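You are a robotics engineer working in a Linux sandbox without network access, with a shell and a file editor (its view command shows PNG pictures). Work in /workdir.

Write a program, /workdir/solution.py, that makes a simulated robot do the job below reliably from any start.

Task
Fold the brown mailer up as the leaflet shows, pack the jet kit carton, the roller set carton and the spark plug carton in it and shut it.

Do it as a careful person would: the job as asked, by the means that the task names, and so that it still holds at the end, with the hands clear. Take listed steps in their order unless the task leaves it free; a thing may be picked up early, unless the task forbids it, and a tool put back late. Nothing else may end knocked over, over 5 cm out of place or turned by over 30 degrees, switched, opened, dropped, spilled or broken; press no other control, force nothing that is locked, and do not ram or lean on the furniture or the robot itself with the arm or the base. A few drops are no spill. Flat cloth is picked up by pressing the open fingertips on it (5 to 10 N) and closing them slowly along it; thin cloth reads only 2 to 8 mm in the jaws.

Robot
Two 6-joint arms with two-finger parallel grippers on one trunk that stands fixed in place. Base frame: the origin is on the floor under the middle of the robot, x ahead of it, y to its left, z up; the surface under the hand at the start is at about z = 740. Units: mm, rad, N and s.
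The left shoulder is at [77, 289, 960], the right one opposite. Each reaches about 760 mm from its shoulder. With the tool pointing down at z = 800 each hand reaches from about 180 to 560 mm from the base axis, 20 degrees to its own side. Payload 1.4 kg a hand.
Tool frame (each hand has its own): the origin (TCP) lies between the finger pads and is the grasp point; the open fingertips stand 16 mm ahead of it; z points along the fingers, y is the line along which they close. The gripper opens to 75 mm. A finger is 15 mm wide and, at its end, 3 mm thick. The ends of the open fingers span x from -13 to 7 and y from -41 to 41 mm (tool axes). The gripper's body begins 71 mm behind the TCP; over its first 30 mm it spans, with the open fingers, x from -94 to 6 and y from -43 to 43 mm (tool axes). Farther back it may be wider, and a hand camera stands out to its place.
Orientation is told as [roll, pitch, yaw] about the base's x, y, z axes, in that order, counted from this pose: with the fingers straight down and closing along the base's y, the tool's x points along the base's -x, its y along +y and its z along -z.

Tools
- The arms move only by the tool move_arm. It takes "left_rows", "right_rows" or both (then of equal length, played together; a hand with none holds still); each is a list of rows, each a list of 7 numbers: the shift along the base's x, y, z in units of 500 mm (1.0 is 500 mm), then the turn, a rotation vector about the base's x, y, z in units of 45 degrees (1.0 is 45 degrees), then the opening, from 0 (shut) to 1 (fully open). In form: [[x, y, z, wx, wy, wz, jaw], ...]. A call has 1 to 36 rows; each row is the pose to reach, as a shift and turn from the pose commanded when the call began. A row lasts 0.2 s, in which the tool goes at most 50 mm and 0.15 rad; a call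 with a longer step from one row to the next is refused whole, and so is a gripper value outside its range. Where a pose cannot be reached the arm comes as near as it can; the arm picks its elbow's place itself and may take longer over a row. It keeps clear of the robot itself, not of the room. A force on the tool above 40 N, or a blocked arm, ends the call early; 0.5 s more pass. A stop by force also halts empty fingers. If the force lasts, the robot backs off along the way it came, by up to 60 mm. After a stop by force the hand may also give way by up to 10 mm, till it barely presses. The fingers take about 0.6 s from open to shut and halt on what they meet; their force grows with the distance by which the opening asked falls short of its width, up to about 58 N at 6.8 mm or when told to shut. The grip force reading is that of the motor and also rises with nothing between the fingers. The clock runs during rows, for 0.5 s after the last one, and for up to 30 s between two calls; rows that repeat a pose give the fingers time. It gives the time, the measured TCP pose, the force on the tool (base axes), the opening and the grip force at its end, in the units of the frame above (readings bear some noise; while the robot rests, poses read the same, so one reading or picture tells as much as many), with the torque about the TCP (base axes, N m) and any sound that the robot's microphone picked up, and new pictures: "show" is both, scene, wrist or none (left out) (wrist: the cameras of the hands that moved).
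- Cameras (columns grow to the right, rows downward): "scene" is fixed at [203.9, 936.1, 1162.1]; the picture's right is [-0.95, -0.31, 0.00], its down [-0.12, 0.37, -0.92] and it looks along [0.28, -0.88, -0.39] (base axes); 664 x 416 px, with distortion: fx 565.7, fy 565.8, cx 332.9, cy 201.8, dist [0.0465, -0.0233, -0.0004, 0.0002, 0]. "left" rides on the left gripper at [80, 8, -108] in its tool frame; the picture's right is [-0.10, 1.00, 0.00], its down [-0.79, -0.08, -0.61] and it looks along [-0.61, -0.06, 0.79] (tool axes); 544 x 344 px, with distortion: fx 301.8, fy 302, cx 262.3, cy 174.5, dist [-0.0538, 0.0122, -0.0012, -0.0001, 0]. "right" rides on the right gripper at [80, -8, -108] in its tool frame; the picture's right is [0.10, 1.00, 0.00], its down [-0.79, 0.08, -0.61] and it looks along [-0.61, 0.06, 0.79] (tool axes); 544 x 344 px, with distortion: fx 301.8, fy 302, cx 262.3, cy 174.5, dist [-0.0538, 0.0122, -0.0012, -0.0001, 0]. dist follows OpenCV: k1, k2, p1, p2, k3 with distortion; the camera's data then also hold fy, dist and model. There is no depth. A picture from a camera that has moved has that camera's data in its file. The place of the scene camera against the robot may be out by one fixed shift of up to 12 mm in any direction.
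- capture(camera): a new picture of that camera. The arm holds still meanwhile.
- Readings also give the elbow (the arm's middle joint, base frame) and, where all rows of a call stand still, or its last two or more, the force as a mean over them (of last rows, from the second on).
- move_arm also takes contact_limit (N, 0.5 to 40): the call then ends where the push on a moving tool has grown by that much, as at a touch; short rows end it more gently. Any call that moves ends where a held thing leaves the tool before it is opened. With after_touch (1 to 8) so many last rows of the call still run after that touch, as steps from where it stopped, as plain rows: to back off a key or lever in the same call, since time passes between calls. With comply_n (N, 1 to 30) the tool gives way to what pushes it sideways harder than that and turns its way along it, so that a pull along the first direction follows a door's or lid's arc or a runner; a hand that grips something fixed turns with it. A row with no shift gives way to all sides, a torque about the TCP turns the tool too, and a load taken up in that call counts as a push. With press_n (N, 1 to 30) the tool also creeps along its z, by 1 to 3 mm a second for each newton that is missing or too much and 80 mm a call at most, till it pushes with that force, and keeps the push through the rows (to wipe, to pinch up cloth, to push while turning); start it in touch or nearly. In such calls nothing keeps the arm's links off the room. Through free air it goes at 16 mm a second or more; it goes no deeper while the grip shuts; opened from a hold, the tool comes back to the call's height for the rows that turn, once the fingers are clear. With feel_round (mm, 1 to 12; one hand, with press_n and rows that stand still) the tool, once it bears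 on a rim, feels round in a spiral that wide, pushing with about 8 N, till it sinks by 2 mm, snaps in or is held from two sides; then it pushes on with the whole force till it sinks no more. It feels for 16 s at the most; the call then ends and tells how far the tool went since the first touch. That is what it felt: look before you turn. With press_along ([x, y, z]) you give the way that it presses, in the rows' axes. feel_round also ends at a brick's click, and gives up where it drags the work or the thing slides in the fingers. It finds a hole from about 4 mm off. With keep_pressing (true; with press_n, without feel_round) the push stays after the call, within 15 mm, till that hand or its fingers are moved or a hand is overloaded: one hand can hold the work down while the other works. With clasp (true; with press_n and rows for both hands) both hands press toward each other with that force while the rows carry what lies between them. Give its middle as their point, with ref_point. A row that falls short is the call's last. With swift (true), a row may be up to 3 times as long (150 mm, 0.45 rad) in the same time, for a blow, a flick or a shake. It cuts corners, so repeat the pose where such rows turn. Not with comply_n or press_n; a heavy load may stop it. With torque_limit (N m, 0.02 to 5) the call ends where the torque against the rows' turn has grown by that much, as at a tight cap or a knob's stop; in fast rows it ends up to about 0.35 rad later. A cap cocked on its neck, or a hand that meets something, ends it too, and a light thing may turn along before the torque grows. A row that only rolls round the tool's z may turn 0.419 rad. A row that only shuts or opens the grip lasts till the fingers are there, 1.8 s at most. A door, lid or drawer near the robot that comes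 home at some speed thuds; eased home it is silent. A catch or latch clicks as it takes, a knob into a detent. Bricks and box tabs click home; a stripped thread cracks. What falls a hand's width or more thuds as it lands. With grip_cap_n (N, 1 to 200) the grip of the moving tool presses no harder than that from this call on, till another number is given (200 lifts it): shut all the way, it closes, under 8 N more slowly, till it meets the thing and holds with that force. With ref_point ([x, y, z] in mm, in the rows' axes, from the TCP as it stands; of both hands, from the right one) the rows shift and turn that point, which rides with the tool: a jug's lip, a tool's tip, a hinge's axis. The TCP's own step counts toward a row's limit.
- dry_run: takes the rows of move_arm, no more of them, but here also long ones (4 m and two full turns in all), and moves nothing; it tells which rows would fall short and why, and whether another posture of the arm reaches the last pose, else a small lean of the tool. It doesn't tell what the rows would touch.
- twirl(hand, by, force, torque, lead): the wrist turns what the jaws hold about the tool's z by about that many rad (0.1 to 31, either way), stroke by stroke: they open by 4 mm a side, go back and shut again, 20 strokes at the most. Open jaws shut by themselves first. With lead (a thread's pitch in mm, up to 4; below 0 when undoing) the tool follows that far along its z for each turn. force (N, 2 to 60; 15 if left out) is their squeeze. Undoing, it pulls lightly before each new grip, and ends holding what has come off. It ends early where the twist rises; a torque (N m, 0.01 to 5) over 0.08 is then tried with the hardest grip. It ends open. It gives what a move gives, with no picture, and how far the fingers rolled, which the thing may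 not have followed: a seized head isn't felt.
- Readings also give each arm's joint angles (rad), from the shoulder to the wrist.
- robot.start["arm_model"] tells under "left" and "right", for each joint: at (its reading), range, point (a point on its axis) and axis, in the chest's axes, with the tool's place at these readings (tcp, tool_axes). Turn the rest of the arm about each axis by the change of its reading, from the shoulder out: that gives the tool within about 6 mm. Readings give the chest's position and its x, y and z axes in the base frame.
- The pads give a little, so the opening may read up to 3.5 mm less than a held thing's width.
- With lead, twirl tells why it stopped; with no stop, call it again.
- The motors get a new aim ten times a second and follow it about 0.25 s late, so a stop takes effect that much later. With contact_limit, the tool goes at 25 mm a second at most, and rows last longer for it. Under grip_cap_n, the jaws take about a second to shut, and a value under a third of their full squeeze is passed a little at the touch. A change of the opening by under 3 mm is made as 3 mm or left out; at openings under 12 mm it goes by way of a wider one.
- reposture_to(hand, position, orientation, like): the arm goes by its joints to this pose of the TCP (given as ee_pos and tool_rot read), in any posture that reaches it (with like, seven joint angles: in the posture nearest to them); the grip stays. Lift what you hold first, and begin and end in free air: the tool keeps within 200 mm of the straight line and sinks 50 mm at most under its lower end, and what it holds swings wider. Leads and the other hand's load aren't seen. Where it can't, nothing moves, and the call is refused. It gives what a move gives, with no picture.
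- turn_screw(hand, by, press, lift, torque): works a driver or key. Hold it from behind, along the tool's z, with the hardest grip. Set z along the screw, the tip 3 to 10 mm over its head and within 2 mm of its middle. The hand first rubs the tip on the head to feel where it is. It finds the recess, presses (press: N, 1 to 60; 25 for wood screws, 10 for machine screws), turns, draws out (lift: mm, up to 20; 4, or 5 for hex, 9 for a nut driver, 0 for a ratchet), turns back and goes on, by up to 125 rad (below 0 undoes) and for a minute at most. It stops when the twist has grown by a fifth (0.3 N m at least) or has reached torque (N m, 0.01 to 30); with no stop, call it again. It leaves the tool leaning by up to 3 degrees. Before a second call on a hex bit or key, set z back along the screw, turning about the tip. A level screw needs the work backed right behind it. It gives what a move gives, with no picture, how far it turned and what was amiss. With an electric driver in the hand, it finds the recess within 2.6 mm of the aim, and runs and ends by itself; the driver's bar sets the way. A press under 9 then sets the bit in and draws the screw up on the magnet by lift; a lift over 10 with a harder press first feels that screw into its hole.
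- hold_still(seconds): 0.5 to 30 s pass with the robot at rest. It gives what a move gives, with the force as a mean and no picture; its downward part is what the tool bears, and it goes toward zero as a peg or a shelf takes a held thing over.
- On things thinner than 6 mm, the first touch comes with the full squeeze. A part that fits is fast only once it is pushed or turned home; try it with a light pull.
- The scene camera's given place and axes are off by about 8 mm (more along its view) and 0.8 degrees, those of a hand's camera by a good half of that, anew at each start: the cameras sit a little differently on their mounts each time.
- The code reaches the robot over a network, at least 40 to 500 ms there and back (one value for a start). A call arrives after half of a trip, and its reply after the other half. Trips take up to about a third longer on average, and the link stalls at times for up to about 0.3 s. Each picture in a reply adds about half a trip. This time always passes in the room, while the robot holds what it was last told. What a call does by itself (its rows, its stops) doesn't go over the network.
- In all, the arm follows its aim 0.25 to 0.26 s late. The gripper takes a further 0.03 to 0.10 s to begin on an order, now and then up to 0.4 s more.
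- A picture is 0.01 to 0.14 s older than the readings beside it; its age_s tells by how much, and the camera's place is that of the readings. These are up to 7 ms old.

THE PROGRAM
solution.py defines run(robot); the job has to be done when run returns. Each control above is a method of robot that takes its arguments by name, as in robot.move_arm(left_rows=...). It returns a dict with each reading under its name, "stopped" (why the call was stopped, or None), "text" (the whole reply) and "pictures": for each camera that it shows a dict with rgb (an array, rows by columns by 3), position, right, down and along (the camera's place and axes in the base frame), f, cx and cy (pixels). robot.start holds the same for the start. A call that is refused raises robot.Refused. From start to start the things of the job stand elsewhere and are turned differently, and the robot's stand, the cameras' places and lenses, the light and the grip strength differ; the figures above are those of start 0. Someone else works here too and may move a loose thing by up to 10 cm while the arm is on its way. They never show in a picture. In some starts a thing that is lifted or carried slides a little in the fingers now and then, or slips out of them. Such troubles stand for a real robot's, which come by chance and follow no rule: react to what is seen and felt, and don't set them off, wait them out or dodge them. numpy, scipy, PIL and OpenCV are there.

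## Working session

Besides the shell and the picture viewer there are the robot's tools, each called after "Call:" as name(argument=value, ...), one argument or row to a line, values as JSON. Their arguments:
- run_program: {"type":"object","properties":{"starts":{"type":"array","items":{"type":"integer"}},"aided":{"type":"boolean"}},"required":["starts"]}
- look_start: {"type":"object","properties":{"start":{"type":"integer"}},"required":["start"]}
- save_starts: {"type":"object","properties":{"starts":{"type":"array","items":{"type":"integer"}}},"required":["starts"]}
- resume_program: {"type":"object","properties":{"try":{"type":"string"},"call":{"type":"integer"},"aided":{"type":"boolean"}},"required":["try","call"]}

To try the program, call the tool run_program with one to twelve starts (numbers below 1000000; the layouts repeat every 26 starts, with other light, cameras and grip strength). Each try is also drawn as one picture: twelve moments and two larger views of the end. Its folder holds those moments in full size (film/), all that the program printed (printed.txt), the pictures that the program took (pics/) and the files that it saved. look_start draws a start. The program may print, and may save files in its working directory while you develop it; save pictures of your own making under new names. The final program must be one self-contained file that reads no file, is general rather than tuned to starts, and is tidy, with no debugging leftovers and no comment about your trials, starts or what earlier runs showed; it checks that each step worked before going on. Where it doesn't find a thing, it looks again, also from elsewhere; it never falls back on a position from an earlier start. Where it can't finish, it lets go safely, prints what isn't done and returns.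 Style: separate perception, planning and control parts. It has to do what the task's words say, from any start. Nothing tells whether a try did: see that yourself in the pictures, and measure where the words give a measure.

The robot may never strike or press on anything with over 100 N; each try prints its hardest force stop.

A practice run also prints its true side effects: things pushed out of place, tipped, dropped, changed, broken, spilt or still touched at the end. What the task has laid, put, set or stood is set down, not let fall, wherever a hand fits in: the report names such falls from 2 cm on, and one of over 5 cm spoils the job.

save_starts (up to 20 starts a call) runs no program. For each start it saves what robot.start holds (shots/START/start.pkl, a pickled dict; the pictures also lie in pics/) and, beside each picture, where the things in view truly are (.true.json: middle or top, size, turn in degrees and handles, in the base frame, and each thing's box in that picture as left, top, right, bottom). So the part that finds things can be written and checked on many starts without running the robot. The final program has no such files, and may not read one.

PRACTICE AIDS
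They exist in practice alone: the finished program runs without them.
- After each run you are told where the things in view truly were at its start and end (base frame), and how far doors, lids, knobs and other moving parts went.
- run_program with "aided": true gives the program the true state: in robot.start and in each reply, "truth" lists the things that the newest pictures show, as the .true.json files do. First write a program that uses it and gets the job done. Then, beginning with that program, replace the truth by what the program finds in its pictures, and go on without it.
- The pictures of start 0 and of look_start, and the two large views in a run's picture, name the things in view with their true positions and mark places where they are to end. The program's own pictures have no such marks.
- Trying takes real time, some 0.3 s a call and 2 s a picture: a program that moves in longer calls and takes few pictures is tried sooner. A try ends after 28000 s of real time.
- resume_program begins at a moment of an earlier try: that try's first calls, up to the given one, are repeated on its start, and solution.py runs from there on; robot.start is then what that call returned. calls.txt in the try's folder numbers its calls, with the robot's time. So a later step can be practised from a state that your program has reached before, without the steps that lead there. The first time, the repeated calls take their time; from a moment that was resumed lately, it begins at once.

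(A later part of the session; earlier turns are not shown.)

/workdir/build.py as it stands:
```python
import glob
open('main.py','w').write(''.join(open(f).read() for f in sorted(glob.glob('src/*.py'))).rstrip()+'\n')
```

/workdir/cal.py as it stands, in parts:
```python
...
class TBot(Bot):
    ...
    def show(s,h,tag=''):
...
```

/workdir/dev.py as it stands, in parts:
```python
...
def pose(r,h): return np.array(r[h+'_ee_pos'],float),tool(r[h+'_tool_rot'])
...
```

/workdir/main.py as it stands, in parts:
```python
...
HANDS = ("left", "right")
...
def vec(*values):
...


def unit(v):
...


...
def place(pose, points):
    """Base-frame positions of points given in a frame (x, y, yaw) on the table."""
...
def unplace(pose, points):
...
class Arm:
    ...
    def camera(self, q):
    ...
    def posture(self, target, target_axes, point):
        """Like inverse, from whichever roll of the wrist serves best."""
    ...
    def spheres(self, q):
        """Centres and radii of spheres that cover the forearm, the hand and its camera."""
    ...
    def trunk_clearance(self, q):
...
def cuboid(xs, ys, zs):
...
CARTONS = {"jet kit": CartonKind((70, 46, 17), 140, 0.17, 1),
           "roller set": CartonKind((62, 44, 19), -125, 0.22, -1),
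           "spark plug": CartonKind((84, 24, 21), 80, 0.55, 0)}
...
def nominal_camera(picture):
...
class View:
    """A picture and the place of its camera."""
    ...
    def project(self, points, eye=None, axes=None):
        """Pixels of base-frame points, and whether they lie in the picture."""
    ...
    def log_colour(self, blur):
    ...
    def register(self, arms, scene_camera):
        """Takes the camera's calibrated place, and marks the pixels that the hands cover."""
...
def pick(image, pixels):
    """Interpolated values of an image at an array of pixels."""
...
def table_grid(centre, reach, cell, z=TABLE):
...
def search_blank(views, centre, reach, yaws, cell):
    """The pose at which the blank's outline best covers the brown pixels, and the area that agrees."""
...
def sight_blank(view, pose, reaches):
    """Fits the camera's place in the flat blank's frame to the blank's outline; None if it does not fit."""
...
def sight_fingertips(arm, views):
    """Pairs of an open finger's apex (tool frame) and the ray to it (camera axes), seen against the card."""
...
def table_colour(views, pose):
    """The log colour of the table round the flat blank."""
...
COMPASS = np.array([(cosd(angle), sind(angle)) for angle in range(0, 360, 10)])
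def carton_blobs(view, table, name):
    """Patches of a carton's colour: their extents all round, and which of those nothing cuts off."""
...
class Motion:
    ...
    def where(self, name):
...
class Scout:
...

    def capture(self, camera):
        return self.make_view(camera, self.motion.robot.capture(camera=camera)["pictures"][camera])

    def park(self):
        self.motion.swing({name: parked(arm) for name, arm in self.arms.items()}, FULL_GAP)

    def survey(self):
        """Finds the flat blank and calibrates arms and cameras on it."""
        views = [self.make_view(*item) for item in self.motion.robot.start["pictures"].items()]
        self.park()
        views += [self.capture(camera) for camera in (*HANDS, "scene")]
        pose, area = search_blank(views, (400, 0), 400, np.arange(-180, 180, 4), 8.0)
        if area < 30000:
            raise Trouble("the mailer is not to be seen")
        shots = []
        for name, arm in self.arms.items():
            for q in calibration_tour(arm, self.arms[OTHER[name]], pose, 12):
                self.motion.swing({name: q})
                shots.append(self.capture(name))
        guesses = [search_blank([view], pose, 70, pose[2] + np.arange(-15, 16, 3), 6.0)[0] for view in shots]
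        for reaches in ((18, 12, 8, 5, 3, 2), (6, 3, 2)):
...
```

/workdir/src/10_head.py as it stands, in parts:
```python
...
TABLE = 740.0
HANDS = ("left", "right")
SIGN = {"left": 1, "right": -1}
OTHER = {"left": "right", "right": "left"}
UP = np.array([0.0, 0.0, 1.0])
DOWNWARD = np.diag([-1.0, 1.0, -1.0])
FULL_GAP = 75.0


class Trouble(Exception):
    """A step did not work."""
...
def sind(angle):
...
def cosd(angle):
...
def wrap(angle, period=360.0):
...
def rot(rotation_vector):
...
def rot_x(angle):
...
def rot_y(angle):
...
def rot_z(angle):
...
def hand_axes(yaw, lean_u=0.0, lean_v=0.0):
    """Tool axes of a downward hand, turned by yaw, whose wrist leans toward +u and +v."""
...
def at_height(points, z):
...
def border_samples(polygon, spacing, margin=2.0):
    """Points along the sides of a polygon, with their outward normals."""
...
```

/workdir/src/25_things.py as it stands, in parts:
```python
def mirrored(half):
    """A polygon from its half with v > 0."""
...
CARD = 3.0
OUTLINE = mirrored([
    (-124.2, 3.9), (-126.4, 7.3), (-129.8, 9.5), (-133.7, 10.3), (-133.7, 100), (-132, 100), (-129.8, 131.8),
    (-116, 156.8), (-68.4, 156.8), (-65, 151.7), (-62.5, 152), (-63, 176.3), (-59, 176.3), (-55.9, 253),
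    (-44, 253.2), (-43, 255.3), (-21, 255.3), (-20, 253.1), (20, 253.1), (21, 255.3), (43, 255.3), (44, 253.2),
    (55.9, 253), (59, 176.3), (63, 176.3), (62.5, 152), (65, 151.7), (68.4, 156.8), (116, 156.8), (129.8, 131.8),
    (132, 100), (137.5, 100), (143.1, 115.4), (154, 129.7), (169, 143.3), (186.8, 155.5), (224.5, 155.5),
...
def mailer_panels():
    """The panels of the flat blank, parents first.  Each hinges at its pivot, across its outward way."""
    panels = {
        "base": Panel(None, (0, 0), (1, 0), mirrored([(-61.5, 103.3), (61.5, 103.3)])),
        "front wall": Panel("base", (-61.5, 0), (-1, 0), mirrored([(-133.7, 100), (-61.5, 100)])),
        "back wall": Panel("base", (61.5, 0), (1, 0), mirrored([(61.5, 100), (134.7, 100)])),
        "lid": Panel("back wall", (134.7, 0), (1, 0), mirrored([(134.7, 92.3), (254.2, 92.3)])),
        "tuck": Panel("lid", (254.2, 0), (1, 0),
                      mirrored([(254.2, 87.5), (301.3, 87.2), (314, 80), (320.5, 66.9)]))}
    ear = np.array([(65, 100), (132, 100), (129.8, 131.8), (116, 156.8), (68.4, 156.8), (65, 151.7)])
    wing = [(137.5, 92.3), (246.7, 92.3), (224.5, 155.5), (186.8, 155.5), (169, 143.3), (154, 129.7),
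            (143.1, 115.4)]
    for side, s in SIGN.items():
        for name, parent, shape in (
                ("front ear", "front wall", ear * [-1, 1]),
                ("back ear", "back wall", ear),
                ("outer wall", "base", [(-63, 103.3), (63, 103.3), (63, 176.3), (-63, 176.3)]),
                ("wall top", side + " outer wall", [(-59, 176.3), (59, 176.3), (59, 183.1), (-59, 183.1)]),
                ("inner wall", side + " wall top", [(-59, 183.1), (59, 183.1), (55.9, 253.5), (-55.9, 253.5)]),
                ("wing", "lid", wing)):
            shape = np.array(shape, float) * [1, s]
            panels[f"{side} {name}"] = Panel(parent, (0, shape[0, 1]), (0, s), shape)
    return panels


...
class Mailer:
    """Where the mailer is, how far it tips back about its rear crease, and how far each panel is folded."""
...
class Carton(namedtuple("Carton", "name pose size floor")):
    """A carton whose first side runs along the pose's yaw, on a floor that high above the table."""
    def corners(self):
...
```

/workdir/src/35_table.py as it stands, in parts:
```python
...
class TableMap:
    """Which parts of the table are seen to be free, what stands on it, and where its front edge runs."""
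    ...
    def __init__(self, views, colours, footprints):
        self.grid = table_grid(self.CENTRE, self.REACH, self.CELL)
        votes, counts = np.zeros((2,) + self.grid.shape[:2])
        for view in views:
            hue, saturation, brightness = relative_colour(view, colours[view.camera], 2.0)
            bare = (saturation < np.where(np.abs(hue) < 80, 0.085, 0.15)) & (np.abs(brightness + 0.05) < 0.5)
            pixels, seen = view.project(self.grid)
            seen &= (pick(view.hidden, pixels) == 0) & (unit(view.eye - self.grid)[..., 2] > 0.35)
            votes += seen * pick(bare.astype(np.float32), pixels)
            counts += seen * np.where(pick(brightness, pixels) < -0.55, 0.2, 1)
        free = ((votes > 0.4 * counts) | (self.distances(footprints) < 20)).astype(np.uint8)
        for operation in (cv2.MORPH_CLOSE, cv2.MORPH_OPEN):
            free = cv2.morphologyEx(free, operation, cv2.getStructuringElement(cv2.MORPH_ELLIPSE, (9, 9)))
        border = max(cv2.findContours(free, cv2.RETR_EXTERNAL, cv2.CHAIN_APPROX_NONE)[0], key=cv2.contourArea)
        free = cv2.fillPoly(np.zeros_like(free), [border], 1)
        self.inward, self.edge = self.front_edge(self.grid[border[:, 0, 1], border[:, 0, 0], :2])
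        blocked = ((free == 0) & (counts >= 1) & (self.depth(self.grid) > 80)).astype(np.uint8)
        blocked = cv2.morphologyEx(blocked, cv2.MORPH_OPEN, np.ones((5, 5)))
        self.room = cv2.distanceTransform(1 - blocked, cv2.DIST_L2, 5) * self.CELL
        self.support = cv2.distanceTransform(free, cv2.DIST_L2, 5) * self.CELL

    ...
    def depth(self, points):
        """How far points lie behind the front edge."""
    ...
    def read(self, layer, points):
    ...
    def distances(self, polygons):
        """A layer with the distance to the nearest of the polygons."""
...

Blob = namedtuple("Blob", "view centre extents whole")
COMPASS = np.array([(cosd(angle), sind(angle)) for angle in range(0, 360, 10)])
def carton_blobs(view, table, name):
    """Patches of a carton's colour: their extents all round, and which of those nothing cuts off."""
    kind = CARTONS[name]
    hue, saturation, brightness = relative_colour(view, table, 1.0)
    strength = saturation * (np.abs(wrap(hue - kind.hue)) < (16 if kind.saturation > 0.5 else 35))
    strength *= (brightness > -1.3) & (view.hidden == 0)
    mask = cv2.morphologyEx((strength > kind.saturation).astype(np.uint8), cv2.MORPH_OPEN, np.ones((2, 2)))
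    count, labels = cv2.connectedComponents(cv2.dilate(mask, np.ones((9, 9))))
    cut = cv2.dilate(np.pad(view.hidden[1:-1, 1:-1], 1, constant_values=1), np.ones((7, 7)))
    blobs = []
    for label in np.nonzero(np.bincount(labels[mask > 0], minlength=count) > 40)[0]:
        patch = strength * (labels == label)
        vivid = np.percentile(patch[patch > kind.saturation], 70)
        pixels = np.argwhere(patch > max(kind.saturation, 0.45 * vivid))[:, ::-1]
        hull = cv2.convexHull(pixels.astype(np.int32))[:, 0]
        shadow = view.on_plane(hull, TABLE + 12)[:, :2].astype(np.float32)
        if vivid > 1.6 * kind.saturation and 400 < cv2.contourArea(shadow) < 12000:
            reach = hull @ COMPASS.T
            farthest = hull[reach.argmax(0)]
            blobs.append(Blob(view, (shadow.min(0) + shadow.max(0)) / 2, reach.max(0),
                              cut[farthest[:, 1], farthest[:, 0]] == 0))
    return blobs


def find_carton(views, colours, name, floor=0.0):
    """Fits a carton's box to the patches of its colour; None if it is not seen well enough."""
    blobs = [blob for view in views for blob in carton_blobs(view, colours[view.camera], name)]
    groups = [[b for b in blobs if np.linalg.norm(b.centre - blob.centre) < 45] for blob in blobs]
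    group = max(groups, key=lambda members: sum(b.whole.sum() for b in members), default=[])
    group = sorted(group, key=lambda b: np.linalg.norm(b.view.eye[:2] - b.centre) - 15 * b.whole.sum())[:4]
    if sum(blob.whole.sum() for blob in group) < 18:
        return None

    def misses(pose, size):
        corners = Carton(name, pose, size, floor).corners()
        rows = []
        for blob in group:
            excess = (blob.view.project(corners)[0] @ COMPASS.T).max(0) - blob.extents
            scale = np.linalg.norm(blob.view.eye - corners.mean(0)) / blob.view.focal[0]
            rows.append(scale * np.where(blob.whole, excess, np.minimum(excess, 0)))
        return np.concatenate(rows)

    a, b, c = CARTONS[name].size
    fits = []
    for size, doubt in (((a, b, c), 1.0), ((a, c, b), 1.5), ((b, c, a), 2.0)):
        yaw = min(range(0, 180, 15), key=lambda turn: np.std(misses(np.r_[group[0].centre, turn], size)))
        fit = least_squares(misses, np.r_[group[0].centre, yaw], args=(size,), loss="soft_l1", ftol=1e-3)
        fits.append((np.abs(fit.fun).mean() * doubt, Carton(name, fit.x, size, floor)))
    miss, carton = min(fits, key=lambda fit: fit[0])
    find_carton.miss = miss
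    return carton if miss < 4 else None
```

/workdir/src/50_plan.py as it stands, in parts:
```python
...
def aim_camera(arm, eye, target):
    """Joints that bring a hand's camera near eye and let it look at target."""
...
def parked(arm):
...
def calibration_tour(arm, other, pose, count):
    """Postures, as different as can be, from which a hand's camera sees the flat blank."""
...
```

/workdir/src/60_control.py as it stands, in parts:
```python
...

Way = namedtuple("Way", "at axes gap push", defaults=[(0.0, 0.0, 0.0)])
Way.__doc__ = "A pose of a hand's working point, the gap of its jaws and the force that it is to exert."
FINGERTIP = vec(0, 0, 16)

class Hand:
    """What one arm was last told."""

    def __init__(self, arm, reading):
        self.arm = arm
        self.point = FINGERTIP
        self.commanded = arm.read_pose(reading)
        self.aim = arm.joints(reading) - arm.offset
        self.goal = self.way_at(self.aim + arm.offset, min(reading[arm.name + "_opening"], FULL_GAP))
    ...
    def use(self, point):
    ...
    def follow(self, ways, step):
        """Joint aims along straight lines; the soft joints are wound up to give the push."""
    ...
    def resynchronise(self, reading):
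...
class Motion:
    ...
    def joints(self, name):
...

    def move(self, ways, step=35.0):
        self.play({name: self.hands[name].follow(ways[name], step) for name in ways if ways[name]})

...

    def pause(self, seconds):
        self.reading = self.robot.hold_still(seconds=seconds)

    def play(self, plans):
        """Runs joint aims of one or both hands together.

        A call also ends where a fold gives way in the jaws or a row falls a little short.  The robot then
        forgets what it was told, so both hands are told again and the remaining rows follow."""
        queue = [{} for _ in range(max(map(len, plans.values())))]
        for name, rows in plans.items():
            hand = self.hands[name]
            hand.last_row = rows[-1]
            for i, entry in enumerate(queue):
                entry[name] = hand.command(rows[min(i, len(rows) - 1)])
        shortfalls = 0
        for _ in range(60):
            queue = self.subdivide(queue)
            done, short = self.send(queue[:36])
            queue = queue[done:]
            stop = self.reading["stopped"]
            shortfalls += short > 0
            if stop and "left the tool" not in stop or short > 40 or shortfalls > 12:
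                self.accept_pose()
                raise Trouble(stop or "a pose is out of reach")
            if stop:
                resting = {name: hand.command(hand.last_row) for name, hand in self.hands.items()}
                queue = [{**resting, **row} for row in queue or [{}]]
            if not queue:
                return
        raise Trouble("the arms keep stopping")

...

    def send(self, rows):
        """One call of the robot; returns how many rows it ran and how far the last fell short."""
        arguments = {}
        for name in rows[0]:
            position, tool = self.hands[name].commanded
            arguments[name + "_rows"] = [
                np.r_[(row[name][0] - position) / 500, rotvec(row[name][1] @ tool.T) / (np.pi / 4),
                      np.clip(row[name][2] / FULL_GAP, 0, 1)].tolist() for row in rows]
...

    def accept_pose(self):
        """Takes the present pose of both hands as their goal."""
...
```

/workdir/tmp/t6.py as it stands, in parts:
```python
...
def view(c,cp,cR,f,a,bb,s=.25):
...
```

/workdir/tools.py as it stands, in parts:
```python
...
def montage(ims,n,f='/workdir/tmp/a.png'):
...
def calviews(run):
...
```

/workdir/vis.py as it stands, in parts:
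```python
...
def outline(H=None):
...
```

View /workdir/tmp/a.png

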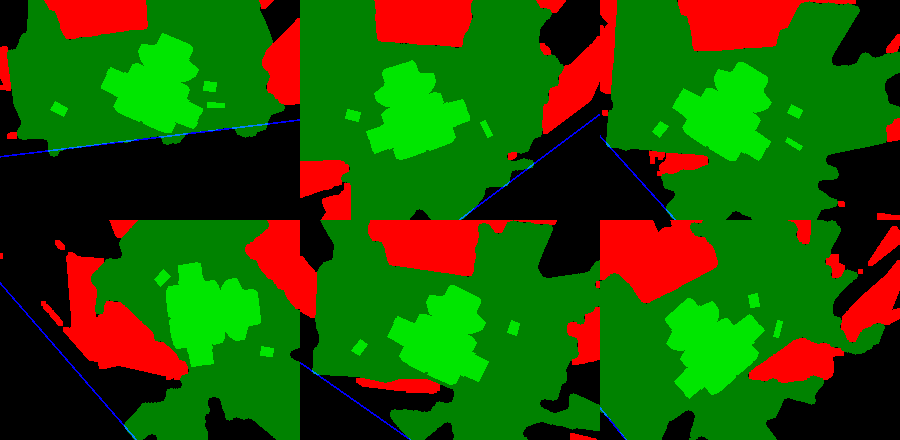

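```bash
cd /workdir && cat > tmp/c9.py <<'E'
import sys; sys.path.insert(0,'/workdir')
from tools import *
ims=[]
for run in('055_start26','055_start28','055_start40'):
    L,V=calviews(run); P=L['pose']; W=[v for v in V if v.camera!='scene']; T=V[-1].d['truth']; t=T['brown mailer']; tp=vec(*t['centre'][:2],t['yaw']+90)
    col={c:table_colour([v for v in V if v.camera==c],P) for c in(*HANDS,'scene')}
    for nm,c,z in(('tabL',(560,380),740),('tabR',(600,-350),740),('beam',(70,0),890),('wall',(480,-620),740)):
        G=table_grid(c,40,10,z); S=[]
        for v in W:
            px,ok=v.project(G); ok&=(pick(v.hidden,px)==0)&(unit(v.eye-G)[...,2]>.35); l=pick(v.log_colour(2)-col[v.camera].astype('f4'),px)[ok]; S+=list(np.c_[l[:,0]-l[:,1],l[:,1]-l[:,2],l[:,1]])
        if S: print(nm,(np.percentile(S,[15,85],0).T*100).round().astype(int).tolist(),end=' ')
    print()
    for n in CARTONS:
        t=T[n+' carton']; c=Carton(n,np.r_[place(P,unplace(tp,t['centre']))[:2],t['yaw']+P[2]-tp[2]],CARTONS[n].size,0)
        B=[b for v in W for b in carton_blobs(v,col[v.camera],n) if np.linalg.norm(b.centre-c.pose[:2])<45]
        for b in (sorted(B,key=lambda b: np.linalg.norm(b.view.eye[:2] - b.centre) - 15 * b.whole.sum())*3)[:3]:
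            v=b.view; px=v.project(c.corners())[0]; o=px.mean(0); k=130/np.ptp(px,axis=0).max(); im=cv2.warpAffine(v.rgb,np.c_[np.eye(2)*k,85-k*o],(170,170))
            for d,e,w in zip(COMPASS,b.extents,b.whole):
                q=85+k*d*(e-d@o); tt=vec(-d[1],d[0])*80; cv2.line(im,tuple((q-tt).astype(int)),tuple((q+tt).astype(int)),(255,255,255) if w else (255,0,255)) if round(np.degrees(np.arctan2(d[1],d[0])))%30==0 else 0
            cv2.polylines(im,[cv2.convexHull((85+k*(px-o)).astype('i4'))],1,(255,0,0)); ims.append(im)
montage(ims,9)
E
python3 tmp/c9.py
```

```text
tabL [[0, 0], [0, 1], [-5, 7]] tabR [[-2, 0], [-2, -1], [5, 21]] wall [[7, 7], [5, 6], [18, 32]] 
tabL [[0, 1], [0, 1], [-7, 5]] tabR [[-1, -1], [-1, 0], [-13, 0]] wall [[7, 8], [6, 6], [10, 22]] 
tabL [[0, 0], [0, 1], [-3, 5]] tabR [[-1, 0], [-1, 0], [-15, -1]] beam [[5, 6], [-7, -6], [-43, -38]] wall [[6, 8], [4, 6], [13, 28]] 
```

View /workdir/tmp/a.png

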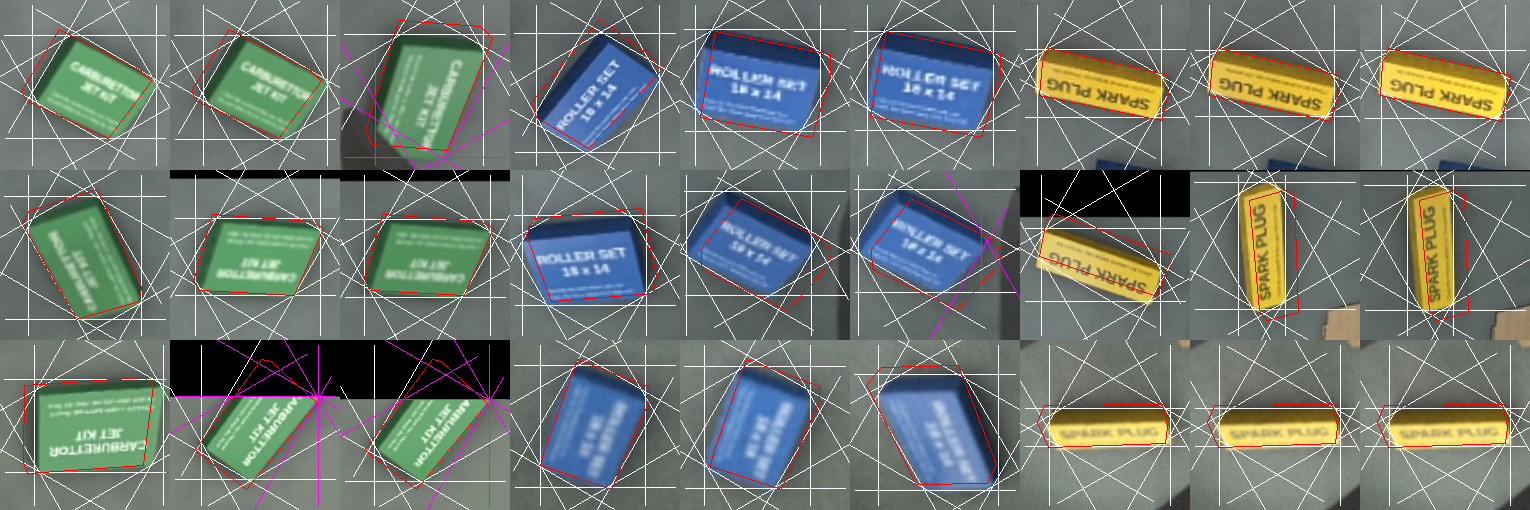

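```bash
cd /workdir && python3 - <<'E'
s=open('src/35_table.py').read()
s=s.replace("bare = (saturation < np.where(np.abs(hue) < 80, 0.085, 0.15)) & (np.abs(brightness + 0.05) < 0.5)","bare = (saturation < 0.05) & (np.abs(brightness) < 0.45)")
s=s.replace("pick(brightness, pixels) < -0.55","pick(brightness, pixels) < -0.3")
s=s.replace("- 15 * b.whole.sum())[:4]","- 15 * b.whole.sum())[:2]").replace("miss < 4 ","miss < 5 ")
open('src/35_table.py','w').write(s)
E
python3 build.py; python3 tmp/c8.py | cut -c1-150
```

```text
26 [0.4 7.2] 0 True 1.6 137 0.31 | [ 4.  -2.9] 0 True 2.2 -126 0.37 | [ 0.9 -2.4] 1 True 2.3 79 1.07 | 1.1
28 [2.3 1.5] 0 True 1.7 136 0.36 | [-3.4 -7.4] -1 True 3.1 -118 0.35 | [-5.3 -8.2] 1 True 3.4 72 0.62 | 1.0
35 [-2.8  1.8] 1 True 0.6 136 0.27 | [-0.5 -4. ] 0 True 1.1 -120 0.40 | [-0.3  0.3] 0 True 1.7 73 0.78 | 1.0
36 [-1.1 11.1] 1 True 4.0 141 0.49 | [ 1.9 -2.7] 1 True 2.0 -116 0.31 | spark plug none 0.9
40 [-6.   1.8] 0 True 0.8 143 0.36 | [ 3.6 -1.5] -1 True 1.6 -121 0.43 | spark plug none 1.0
49 jet kit none [-2.  -3.7] 1 True 2.2 -118 0.39 | [-1.4  0.9] -1 True 1.8 78 1.05 | 1.0
```

View /workdir/tmp/a.png

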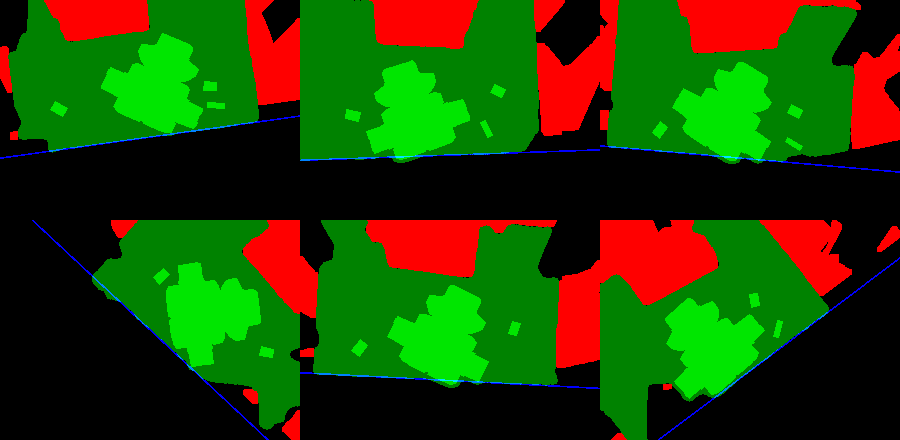

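```bash
cd /workdir && python3 - <<'E'
s=open('src/35_table.py').read()
a=s.index("def find_carton(")
s=s[:a]+'''def fit_carton(name, blobs, floor):
    """The carton that best fits patches of its colour, and the mean miss in mm."""
    def misses(pose, size):
        corners = Carton(name, pose, size, floor).corners()
        rows = []
        for blob in blobs:
            excess = (blob.view.project(corners)[0] @ COMPASS.T).max(0) - blob.extents
            scale = np.linalg.norm(blob.view.eye - corners.mean(0)) / blob.view.focal[0]
            rows.append(scale * np.where(blob.whole, excess, np.minimum(excess, 0)))
        return np.concatenate(rows)

    a, b, c = CARTONS[name].size
    fits = []
    for size, doubt in (((a, b, c), 1.0), ((a, c, b), 1.5), ((b, c, a), 2.0)):
        yaw = min(range(0, 180, 15), key=lambda turn: np.std(misses(np.r_[blobs[0].centre, turn], size)))
        fit = least_squares(misses, np.r_[blobs[0].centre, yaw], args=(size,), loss="soft_l1", ftol=1e-3)
        miss = np.abs(fit.fun).sum() / sum(blob.whole.sum() for blob in blobs)
        fits.append((Carton(name, fit.x, size, floor), miss * doubt))
    return min(fits, key=lambda fit: fit[1])


def find_carton(views, colours, name, floor=0.0):
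    """The carton as the views show it; None if they do not show it well enough."""
    blobs = [blob for view in views for blob in carton_blobs(view, colours[view.camera], name)]
    blobs.sort(key=lambda blob: np.linalg.norm(blob.view.eye[:2] - blob.centre) - 15 * blob.whole.sum())
    best, best_score = None, 0.0
    while blobs and blobs[0].whole.sum() >= 16:
        near = [np.linalg.norm(blob.centre - blobs[0].centre) < 45 for blob in blobs]
        group = [blob for blob, member in zip(blobs, near) if member]
        blobs = [blob for blob, member in zip(blobs, near) if not member]
        carton, miss = fit_carton(name, [b for b in group if b.view.camera == group[0].view.camera][:2], floor)
        score = min(len(group), 3) * (5.5 - miss) * group[0].vividness ** 2
        if score > best_score:
            best, best_score = carton, score
    return best


'''
s=s.replace('"view centre extents whole")','"view centre vividness extents whole")').replace("(shadow.min(0) + shadow.max(0)) / 2, reach.max(0),","(shadow.min(0) + shadow.max(0)) / 2, vivid, reach.max(0),")
open('src/35_table.py','w').write(s)
s=open('src/25_things.py').read()
s=s.rstrip()+'''

    def footprint(self):
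        return self.corners()[[0, 2, 6, 4]]


'''
open('src/25_things.py','w').write(s)
E
cat >> src/50_plan.py <<'E'
BEST_POSE = vec(378, 20, 0)


def working_area(pose):
    """Polygons that the blank and the fingertips need free while it is folded."""
    strips = [mirrored([(-30, 295), (30, 295)]), mirrored([(85, 205), (145, 205)]), mirrored([(-165, 110), (0, 110)])]
    return [place(pose, at_height(polygon, 0)) for polygon in (OUTLINE, *strips)]


def swept_area(start, end):
    return [place(pose, at_height(OUTLINE, 0)) for pose in np.linspace(start, end, 12)] + working_area(end)


def working_pose(table, cartons):
    """A pose of the blank near the one that suits the arms best, on the table and clear of what stands there."""
    rim = at_height(border_samples(OUTLINE, 30.0)[0], 0)
    wrists = np.array([(u, v, 0) for u in (-100, 0, 60) for v in (-430, 430)])
    front_corners = np.array([(-61.5, -100, 0), (-61.5, 100, 0)])
    carton_corners = np.vstack([carton.footprint() for carton in cartons])

    def cost(pose):
        near = np.abs(unplace(pose, carton_corners))
        return (np.sum(((pose - BEST_POSE) / vec(12, 40, 6)) ** 2)
                + (max(0, 15 - table.read(table.room, place(pose, rim)).min()) / 1.5) ** 2
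                + (max(0, 30 - table.read(table.room, place(pose, wrists)).min()) / 8) ** 2
                + (max(0, 15 - table.depth(place(pose, front_corners)).mean()) / 4) ** 2
                + min(2, (max(0, 10 - table.depth(place(pose, vec(-140, -60, 0)))) / 10) ** 2)
                + 1.5 * ((near[:, 0] < 80) & (near[:, 1] < 310)).reshape(-1, 4).any(1).sum())

    pose = BEST_POSE
    for step in (vec(25, 60, 8), vec(6, 15, 2)):
        pose = min(pose + step * cuboid(*[range(-4, 5)] * 3), key=cost)
    return pose


def grip_axes(yaw, pitch):
    """Tool axes that close across the direction yaw, with the wrist leaning back from it."""
    return rot_z(yaw) @ hand_axes(0, -pitch)


def carton_grip(arm, table, carton, pitch):
    """The better of the two ways to take a carton across its width: its cost and the hand's yaw."""
    options = []
    for yaw in (carton.pose[2], carton.pose[2] + 180):
        axes = grip_axes(yaw, pitch)
        q, miss = arm.posture(place(carton.pose, vec(0, 0, 6)), axes, FINGERTIP)
        centres, radii = arm.spheres(q)
        room = (table.read(table.room, centres[:8]) - radii[:8]).min()
        options.append((miss + abs(q[5]) / 4 + max(0, 35 - arm.trunk_clearance(q)) / 5 + max(0, -room) / 10, yaw))
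    return min(options)


def free_spot(arm, table, carton, keep_clear):
    """The nearest place where a hand can set a carton down clear of the polygons, and take it again."""
    usable = (table.distances(keep_clear) > 70) & (table.support > 55) & (table.room > 85)
    spots = table.grid[::3, ::3][usable[::3, ::3]][:, :2]
    heading = spots - arm.points[0, :2]
    effort = np.linalg.norm(spots - carton.pose[:2], axis=1) + 2 * np.abs(np.linalg.norm(heading, axis=1) - 380)
    for k in np.argsort(effort)[:60]:
        moved = carton._replace(pose=np.r_[spots[k], np.degrees(np.arctan2(*heading[k, ::-1]))], floor=0.0)
        if carton_grip(arm, table, moved, 30)[0] < 1:
            return moved
    return None


E
cat > src/70_look.py <<'E'
class Stance:
    """Ways in the mailer's frame, written for a working right hand and mirrored for a working left one."""

    def __init__(self, motion, pose, worker):
        self.motion, self.pose = motion, np.array(pose)
        self.worker, self.holder = worker, OTHER[worker]
        self.mirror = np.diag([1.0, -SIGN[worker], 1.0])
        for hand in motion.hands.values():
            hand.use(FINGERTIP)

    def work_with(self, sideways):
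        """Puts the working point beside the middle of the fingertips."""
        self.motion.hands[self.worker].use(self.mirror @ (FINGERTIP + vec(0, sideways, 0)))

    def to_base(self, way):
        turn = rot_z(self.pose[2]) @ self.mirror
        return Way(place(self.pose, self.mirror @ way.at), turn @ way.axes @ self.mirror, way.gap, turn @ way.push)

    def from_base(self, way):
        back = self.mirror @ rot_z(-self.pose[2])
        return Way(self.mirror @ unplace(self.pose, way.at), back @ way.axes @ self.mirror, way.gap, back @ way.push)

    def tip(self):
        return self.from_base(self.motion.where(self.worker)).at

    def move(self, work=(), hold=(), step=35.0, **options):
        self.motion.move({self.worker: [self.to_base(way) for way in work],
                          self.holder: [self.to_base(way) for way in hold]}, step, **options)

    def reach(self, work=None, hold=None):
        self.motion.reach({name: self.to_base(way) for name, way in ((self.worker, work), (self.holder, hold)) if way})

    def sweep(self, path, stride=3, limit=6.0):
        """Follows a path against a crease, adding force for as long as the fingertip lags."""
        extra = np.zeros(3)
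        for i in range(0, len(path), stride):
            ways = path[i:i + stride]
            for _ in range(3):
                self.move([way.pushing(*(extra + way.push)) for way in ways], step=8)
                ways = ways[-1:]
                lag = ways[0].at - self.tip()
                extra += 0.15 * lag
                extra *= min(1.0, limit / max(np.linalg.norm(extra), 1e-6))
                if np.linalg.norm(lag) < 5:
                    break
        return extra


# ======================================================================================================
# Skills
# ======================================================================================================

class Scout:
    """Takes the pictures and keeps what they show."""

    def __init__(self, motion):
        self.motion, self.arms = motion, motion.arms
        self.scene_camera = nominal_camera(motion.reading["pictures"]["scene"])
        self.mailer = self.table = None
        self.colours, self.cartons, self.fingertips = {}, {}, {}
        self.rounds, self.round_poses = [], []

    def capture(self, camera):
        return View(camera, self.motion.capture(camera)).register(self.arms, self.scene_camera)

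    def park(self):
        self.motion.swing({name: parked(arm) for name, arm in self.arms.items()})

    def views_from(self, eye, target, hands=HANDS):
        """Pictures by the hands from eye toward target (mailer's frame, mirrored for the right hand)."""
        ends = np.array([eye, target], float)
        self.motion.swing({name: aim_camera(self.arms[name], *place(self.mailer.pose, ends * [1, SIGN[name], 1]))
                           for name in hands})
        return [self.capture(name) for name in hands]

    def survey(self):
        """Finds the flat blank, the cartons and the table."""
        views = [View(camera, self.motion.reading).register(self.arms, self.scene_camera) for camera in CAMERAS]
        self.park()
        views += [self.capture(camera) for camera in CAMERAS]
        for reach in (450, 650, None):
            pose, area = search_blank(views, (400, 0), 400, np.arange(-180, 180, 4), 8.0)
            if area > 30000:
                break
            if reach is None:
                raise Trouble("the mailer is nowhere to be seen")
            views += [self.view_of(name, vec(reach, 150 * SIGN[name], TABLE)) for name in HANDS]
            self.park()
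        self.mailer = Mailer(pose)
        views = self.calibrate(7)
        for eye, target in (((40, 130, 330), (300, 100, 0)), ((-30, 230, 330), (120, 380, 0)),
                            ((-110, 230, 330), (-80, 380, 0))):
            views += self.views_from(eye, target)
        for name in HANDS:
            self.colours[name] = table_colour([view for view in views if view.camera == name], self.mailer.pose)
        for name in CARTONS:
            self.cartons[name] = find_carton(views, self.colours, name) or self.search_carton(name)
        footprints = [carton.footprint() for carton in self.cartons.values()]
        self.table = TableMap(views, self.colours, footprints + [place(self.mailer.pose, at_height(OUTLINE, 0))])

    def calibrate(self, count):
        """Looks at the flat blank from all sides and calibrates arms and cameras on its outline."""
        pose, views = self.mailer.pose, []
        self.park()
        scene = self.capture("scene")
        for name, arm in self.arms.items():
            for q in calibration_tour(arm, self.arms[OTHER[name]], pose, count):
                self.motion.swing({name: q})
                views.append(self.capture(name))
        guesses = [search_blank([view], pose, 70, pose[2] + np.arange(-15, 16, 3), 6.0)[0] for view in views]
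        for reaches in ((18, 12, 8, 5, 3, 2), (6, 3, 2)):
            sightings = [sight_blank(view, guess, reaches) for view, guess in zip(views, guesses)]
            rounds = self.rounds + [[sighting for sighting in sightings if sighting]]
            poses, self.miss = calibrate(self.arms, rounds, self.round_poses + [pose], self.fingertips)
            pose, guesses = poses[-1], [poses[-1]] * len(views)
            for name, arm in self.arms.items():
                own = [view.register(self.arms, None) for view in views if view.camera == name]
                self.fingertips[name] = max(sight_fingertips(arm, own), self.fingertips.get(name, []), key=len)
        if min(sum(s.view.camera == name for s in rounds[-1]) for name in HANDS) < 3:
            raise Trouble("the cameras do not see the blank well enough")
        self.rounds, self.round_poses, self.mailer.pose = rounds, poses, pose
        self.motion.accept_pose()
        guess = search_blank([scene], pose, 90, pose[2] + np.arange(-6, 7, 3), 6.0)[0]
        sighting = sight_blank(scene, guess, (10, 6, 4, 3, 2))
        if sighting:
            self.scene_camera = place(pose, sighting.eye), rot_z(pose[2]) @ sighting.axes
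            self.colours["scene"] = table_colour([scene.register(self.arms, self.scene_camera)], pose)
        return views

    def view_of(self, name, target):
        arm = self.arms[name]
        eye = target - 130 * unit((target - arm.points[0]) * [1, 1, 0]) + 330 * UP
        self.motion.swing({name: aim_camera(arm, eye, target)})
        return self.capture(name)

    def search_carton(self, name):
        """Looks where a carton was last seen, and then all over the table."""
        targets = [vec(x, side * y, TABLE) for side in (1, -1)
                   for x, y in ((450, 300), (300, 450), (100, 540), (600, 200))]
        if name in self.cartons:
            last = self.cartons[name].pose
            targets.sort(key=lambda target: np.linalg.norm(target[:2] - last[:2]))
            targets.insert(0, vec(*last[:2], TABLE))
        for target in targets:
            hand = "left" if unplace(self.mailer.pose, target)[1] > 0 else "right"
            carton = find_carton([self.view_of(hand, target)], self.colours, name)
            if carton:
                return carton
        raise Trouble(f"the {name} carton is nowhere to be seen")

    def look(self, moved=(), hands=HANDS):
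        """Measures the mailer afresh.  Moved names the panels that may be far from where they were."""
        tall = self.mailer.angle["back wall"] > 50
        eye, target = ((-170, 190, 370), (10, 30, 90)) if tall else ((-130, 170, 340), (20, 30, 0))
        views = self.views_from(eye, target, hands)
        views += [self.capture(camera) for camera in self.colours if camera not in hands]
        self.measure(views, moved)
        return views


E
python3 - <<'E'
s=open('/workdir/src/60_control.py').read()
a=s.index('Way = namedtuple'); b=s.index('class Hand:')
s=s[:a]+'''class Way(namedtuple("Way", "at axes gap push", defaults=[(0.0, 0.0, 0.0)])):
    """A pose of a hand's working point, the gap of its jaws and the force that it is to exert."""

    def shifted(self, *shift):
        return self._replace(at=vec(*shift) + self.at)

    def backed(self, distance):
        return self.shifted(*-distance * self.axes[:, 2])

    def opened(self, gap):
        return self._replace(gap=gap)

    def pushing(self, *force):
        return self._replace(push=vec(*force))

    def relaxed(self):
        return self.pushing(0, 0, 0)


'''+s[b:]
a=s.index('    def move(self, ways'); b=s.index('    def pause(')
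s=s[:a]+'''    def capture(self, camera):
        self.reading = {**self.reading, **self.robot.capture(camera=camera)}
        return self.reading

    def move(self, ways, step=35.0, **options):
        self.play({name: self.hands[name].follow(ways[name], step) for name in ways if ways[name]}, **options)

    def swing(self, joints, gaps=None, **options):
        """Moves through free air, and corrects the commanded pose if the hand shows it to be wrong."""
        for _ in range(2):
            self.play({name: self.hands[name].swing(q, gaps[name] if gaps else FULL_GAP)
                       for name, q in joints.items()}, **options)
            if not [name for name in joints if self.hands[name].resynchronise(self.reading)]:
                return

    def reach(self, ways, **options):
        self.swing({name: self.arms[name].posture(way.at, way.axes, self.hands[name].point)[0]
                    for name, way in ways.items()}, {name: way.gap for name, way in ways.items()}, **options)

'''+s[b:]
s=s.replace("def play(self, plans):","def play(self, plans, carrying=False, **options):").replace("self.send(queue[:36])","self.send(queue[:36], options)").replace("def send(self, rows):","def send(self, rows, options):").replace("arguments = {}\n","arguments = dict(options)\n")
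s=s.replace('''if stop and "left the tool" not in stop or''','''if stop and (carrying or "left the tool" not in stop) or''')
open('/workdir/src/60_control.py','w').write(s)
s=open('/workdir/src/10_head.py').read()
s=s.replace('FULL_GAP = 75.0\n','FULL_GAP = 75.0\nFINGERTIP = np.array([0.0, 0.0, 16.0])\n').replace('SIGN = {','CAMERAS = (*HANDS, "scene")\nSIGN = {')
open('/workdir/src/10_head.py','w').write(s)
E
cat > src/80_walls.py <<'E'
FRONT, RIGHT = vec(-1, 0, 0), vec(0, -1, 0)


def flap_axes(outward, yaw, lean, pitch=0.0):
    """Tool axes with the wrist leaning outward, and by pitch toward the hand's camera."""
    return rot(np.cross(UP, outward) * np.radians(lean)) @ rot_z(yaw) @ DOWNWARD @ rot_y(-pitch)


def on_flap(pivot, outward, radius, angle, behind=0.0):
    """A point on a flap that hinges on the table, the way along the flap, and the way in which it folds."""
    along, folding = outward * cosd(angle) + UP * sind(angle), UP * cosd(angle) - outward * sind(angle)
    return vec(*pivot, CARD / 2) + radius * along - behind * folding, along, folding


class Skill:
    """What all skills share: the robot's motion, what has been seen, and ways to hold the mailer."""

    def __init__(self, motion, scout):
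        self.motion, self.scout = motion, scout

    @property
    def angle(self):
        return self.scout.mailer.angle

    def stance(self, worker):
        return Stance(self.motion, self.scout.mailer.pose, worker)

    @staticmethod
    def press(stance, spot, force):
        stance.move(hold=[spot.shifted(0, 0, 25)])
        stance.move(hold=[spot, spot.pushing(0, 0, -force)], step=6)

    @staticmethod
    def unpress(stance, spot):
        stance.move(hold=[spot])
        stance.move(hold=[spot.shifted(0, 0, 30), spot.shifted(0, 10, 120)])


class WallFolder(Skill):
    """Turns the flat blank into an open box."""

    def slide_blank(self, target):
        """Drags the flat blank with a fingertip on either side wall."""
        start = self.scout.mailer.pose
        stance = self.stance("right")
        spots = [Way(vec(0, side * 150, 1), hand_axes(0, -10, side * 15), 0) for side in (-1, 1)]
        stance.reach(*[spot.shifted(0, 0, 60) for spot in spots])
        stance.move(*[[spot.shifted(0, 0, 10), spot, spot.pushing(0, 0, -6)] for spot in spots], step=12)
        ways = {"right": [], "left": []}
        for stance.pose in np.linspace(start, start + 1.1 * (target - start), 8):
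            for name, spot in zip(ways, spots):
                ways[name].append(stance.to_base(spot.pushing(0, 0, -6)))
        self.motion.move(ways, step=8)
        stance.move(*[[spot, spot.shifted(0, 0, 10), spot.shifted(0, 0, 80)] for spot in spots])

    def start_front_wall(self):
        """Levers the front of the blank off the table, slips a finger under it and swings the wall up."""
        stance, v = self.stance("right"), -60
        stance.work_with(FULL_GAP / 2)
        anchor = Way(vec(92, -10, 2), hand_axes(-25, 0, 38), 0)

        def finger(u, z, lean, push=(0, 0, 0)):
            return Way(vec(u, v, z), flap_axes(FRONT, 90, lean), FULL_GAP, push)

        def lever(lean, follow, depth, top, push):
            def edge(angle):
                at = on_flap((61.5, v), FRONT, 191, angle + 0.3 * depth, 2.5)[0]
                slope = angle + min(angle / 2, 7)
                return finger(at[0], at[2] - depth, lean + follow * slope, push * vec(cosd(slope), 0, -sind(slope)))

            stance.move([finger(-143, 30, lean), finger(-141, 9, lean)])
            stance.move([finger(-139, -1, lean, (0, 0, -6))], step=8)
            stance.move([finger(-131, -1, lean, (push, 0, -6))] * 2 + [edge(0)] * 3,
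                        [anchor.pushing(3 - push, 0, -20)], step=4)
            stance.move([edge(angle) for angle in range(top + 1)], step=4)
            self.motion.pause(4)
            low = edge(0.3 * top).relaxed()
            stance.move([edge(angle) for angle in np.arange(top, 0.65 * top, -2)]
                        + [low, finger(low.at[0] - 22, low.at[2], lean)], step=8)
            stance.move(hold=[anchor.pushing(0, 0, -20)])

        stance.reach(finger(-145, 90, 4), anchor.shifted(0, 20, 90))
        self.press(stance, anchor, 20)
        if self.angle["back wall"] < 3:
            lever(lean=3.5, follow=-0.4, depth=0, top=23, push=6.0)
        if self.angle["back wall"] < 9:
            lever(lean=15, follow=0.25, depth=7, top=44, push=4.5)
        stance.move([finger(-140, 20, 25), finger(-128, 6, 25), finger(-110, 4, 25),
                     finger(-110, -1, 25, (1, 0, -4))], step=10)
        anchor, before = Way(vec(28, 20, 2), hand_axes(-20, 5, 34), 0), anchor
        stance.move(hold=[before, before.shifted(0, 0, 45), anchor.shifted(0, 0, 45)], step=15)
        self.press(stance, anchor, 22)
        stance.move([self.behind_front_wall(angle, FULL_GAP) for angle in range(25, 91, 5)], step=8)
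        stance.move([finger(-130, 45, 18), finger(-130, 100, 18)], step=15)
        self.unpress(stance, anchor)

    @staticmethod
    def behind_front_wall(angle, gap):
        lean = np.interp(angle, [110, 130], [25, 20])
        axes = flap_axes(FRONT, 90, lean)
        at, along, folding = on_flap((-61.5, -60), FRONT, 72, angle, CARD / 2)
        return Way(at + 17 * (axes[:, 2] if angle < 90 - lean else -along), axes, gap,
                   4 * folding - along * np.interp(angle, [30, 70], [3, 0]))

    def crease_front_wall(self, top):
        """Bends the front wall far enough over for it to spring back upright."""
        stance = self.stance("right")
        stance.work_with(-3)
        anchor = Way(vec(28, 20, 2), hand_axes(-20, 5, 34), 0)
        ready = Way(vec(-125, -60, 35), flap_axes(FRONT, 90, 18), 0)
        stance.reach(ready.shifted(0, 0, 70), anchor.shifted(0, 10, 100))
        self.press(stance, anchor, 22)
        stance.move([ready], step=20)
        stance.move([self.behind_front_wall(angle, 0) for angle in np.linspace(55, top, 20)], step=8)
        end = self.behind_front_wall(top, 0)
        stance.move([end.pushing(*np.interp(top, [125, 148, 160], [5, 16, 23]) * unit(unit(end.push) - UP))] * 3)
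        self.motion.pause(7)
        back = [self.behind_front_wall(angle, 0).relaxed() for angle in np.linspace(top - 8, 70, 4)]
        stance.move(back + [back[-1].shifted(-10, 0, 60)], step=10)
        self.unpress(stance, anchor)

    def crease_back_ear(self, side, top):
        """Folds a back ear over with one open finger while its wall is still low."""
        stance, u = self.stance(side), 103
        stance.work_with(-FULL_GAP / 2)
        anchor = Way(vec(-15, 35, 2), hand_axes(-30, -5, 32), 0)
        rise = UP * (u - 61.5) * np.tan(np.radians(self.angle["back wall"]))

        def finger(at, lean=30, push=(0, 0, 0)):
            return Way(vec(*at), rot_y(-14) @ flap_axes(RIGHT, 0, lean), FULL_GAP, push)

        def behind(angle):
            lean = np.interp(angle, [0, 60, 90, 150], [30, 40, 40, 20])
            at, along, folding = on_flap((u, -100), RIGHT, 56, angle, CARD / 2)
            way = finger(at + rise * np.interp(angle, [90, 150], [1.2, 0.5]), lean,
                         1.5 * folding - along * np.interp(angle, [20, 60], [3.5, 0]))
            overlap = np.interp(angle, [0, 50], [6, 13])
            return way.backed(-overlap) if angle < 90 - lean else way.shifted(*-overlap * along)

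        stance.reach(finger((u - 30, -190, 100)), anchor.shifted(10, 0, 125))
        stance.move([finger((u, -172, 12))], [anchor.shifted(8, 0, 40)])
        self.press(stance, anchor, 18)
        stance.move([finger((u, -166, 0), push=(0, 0, -4))], step=6)
        stance.move([finger((u, -152, 0), push=(0, 3.5, -3))] * 2, step=4)
        for first, last in ((0, 50), (50, 120), (120, top)):
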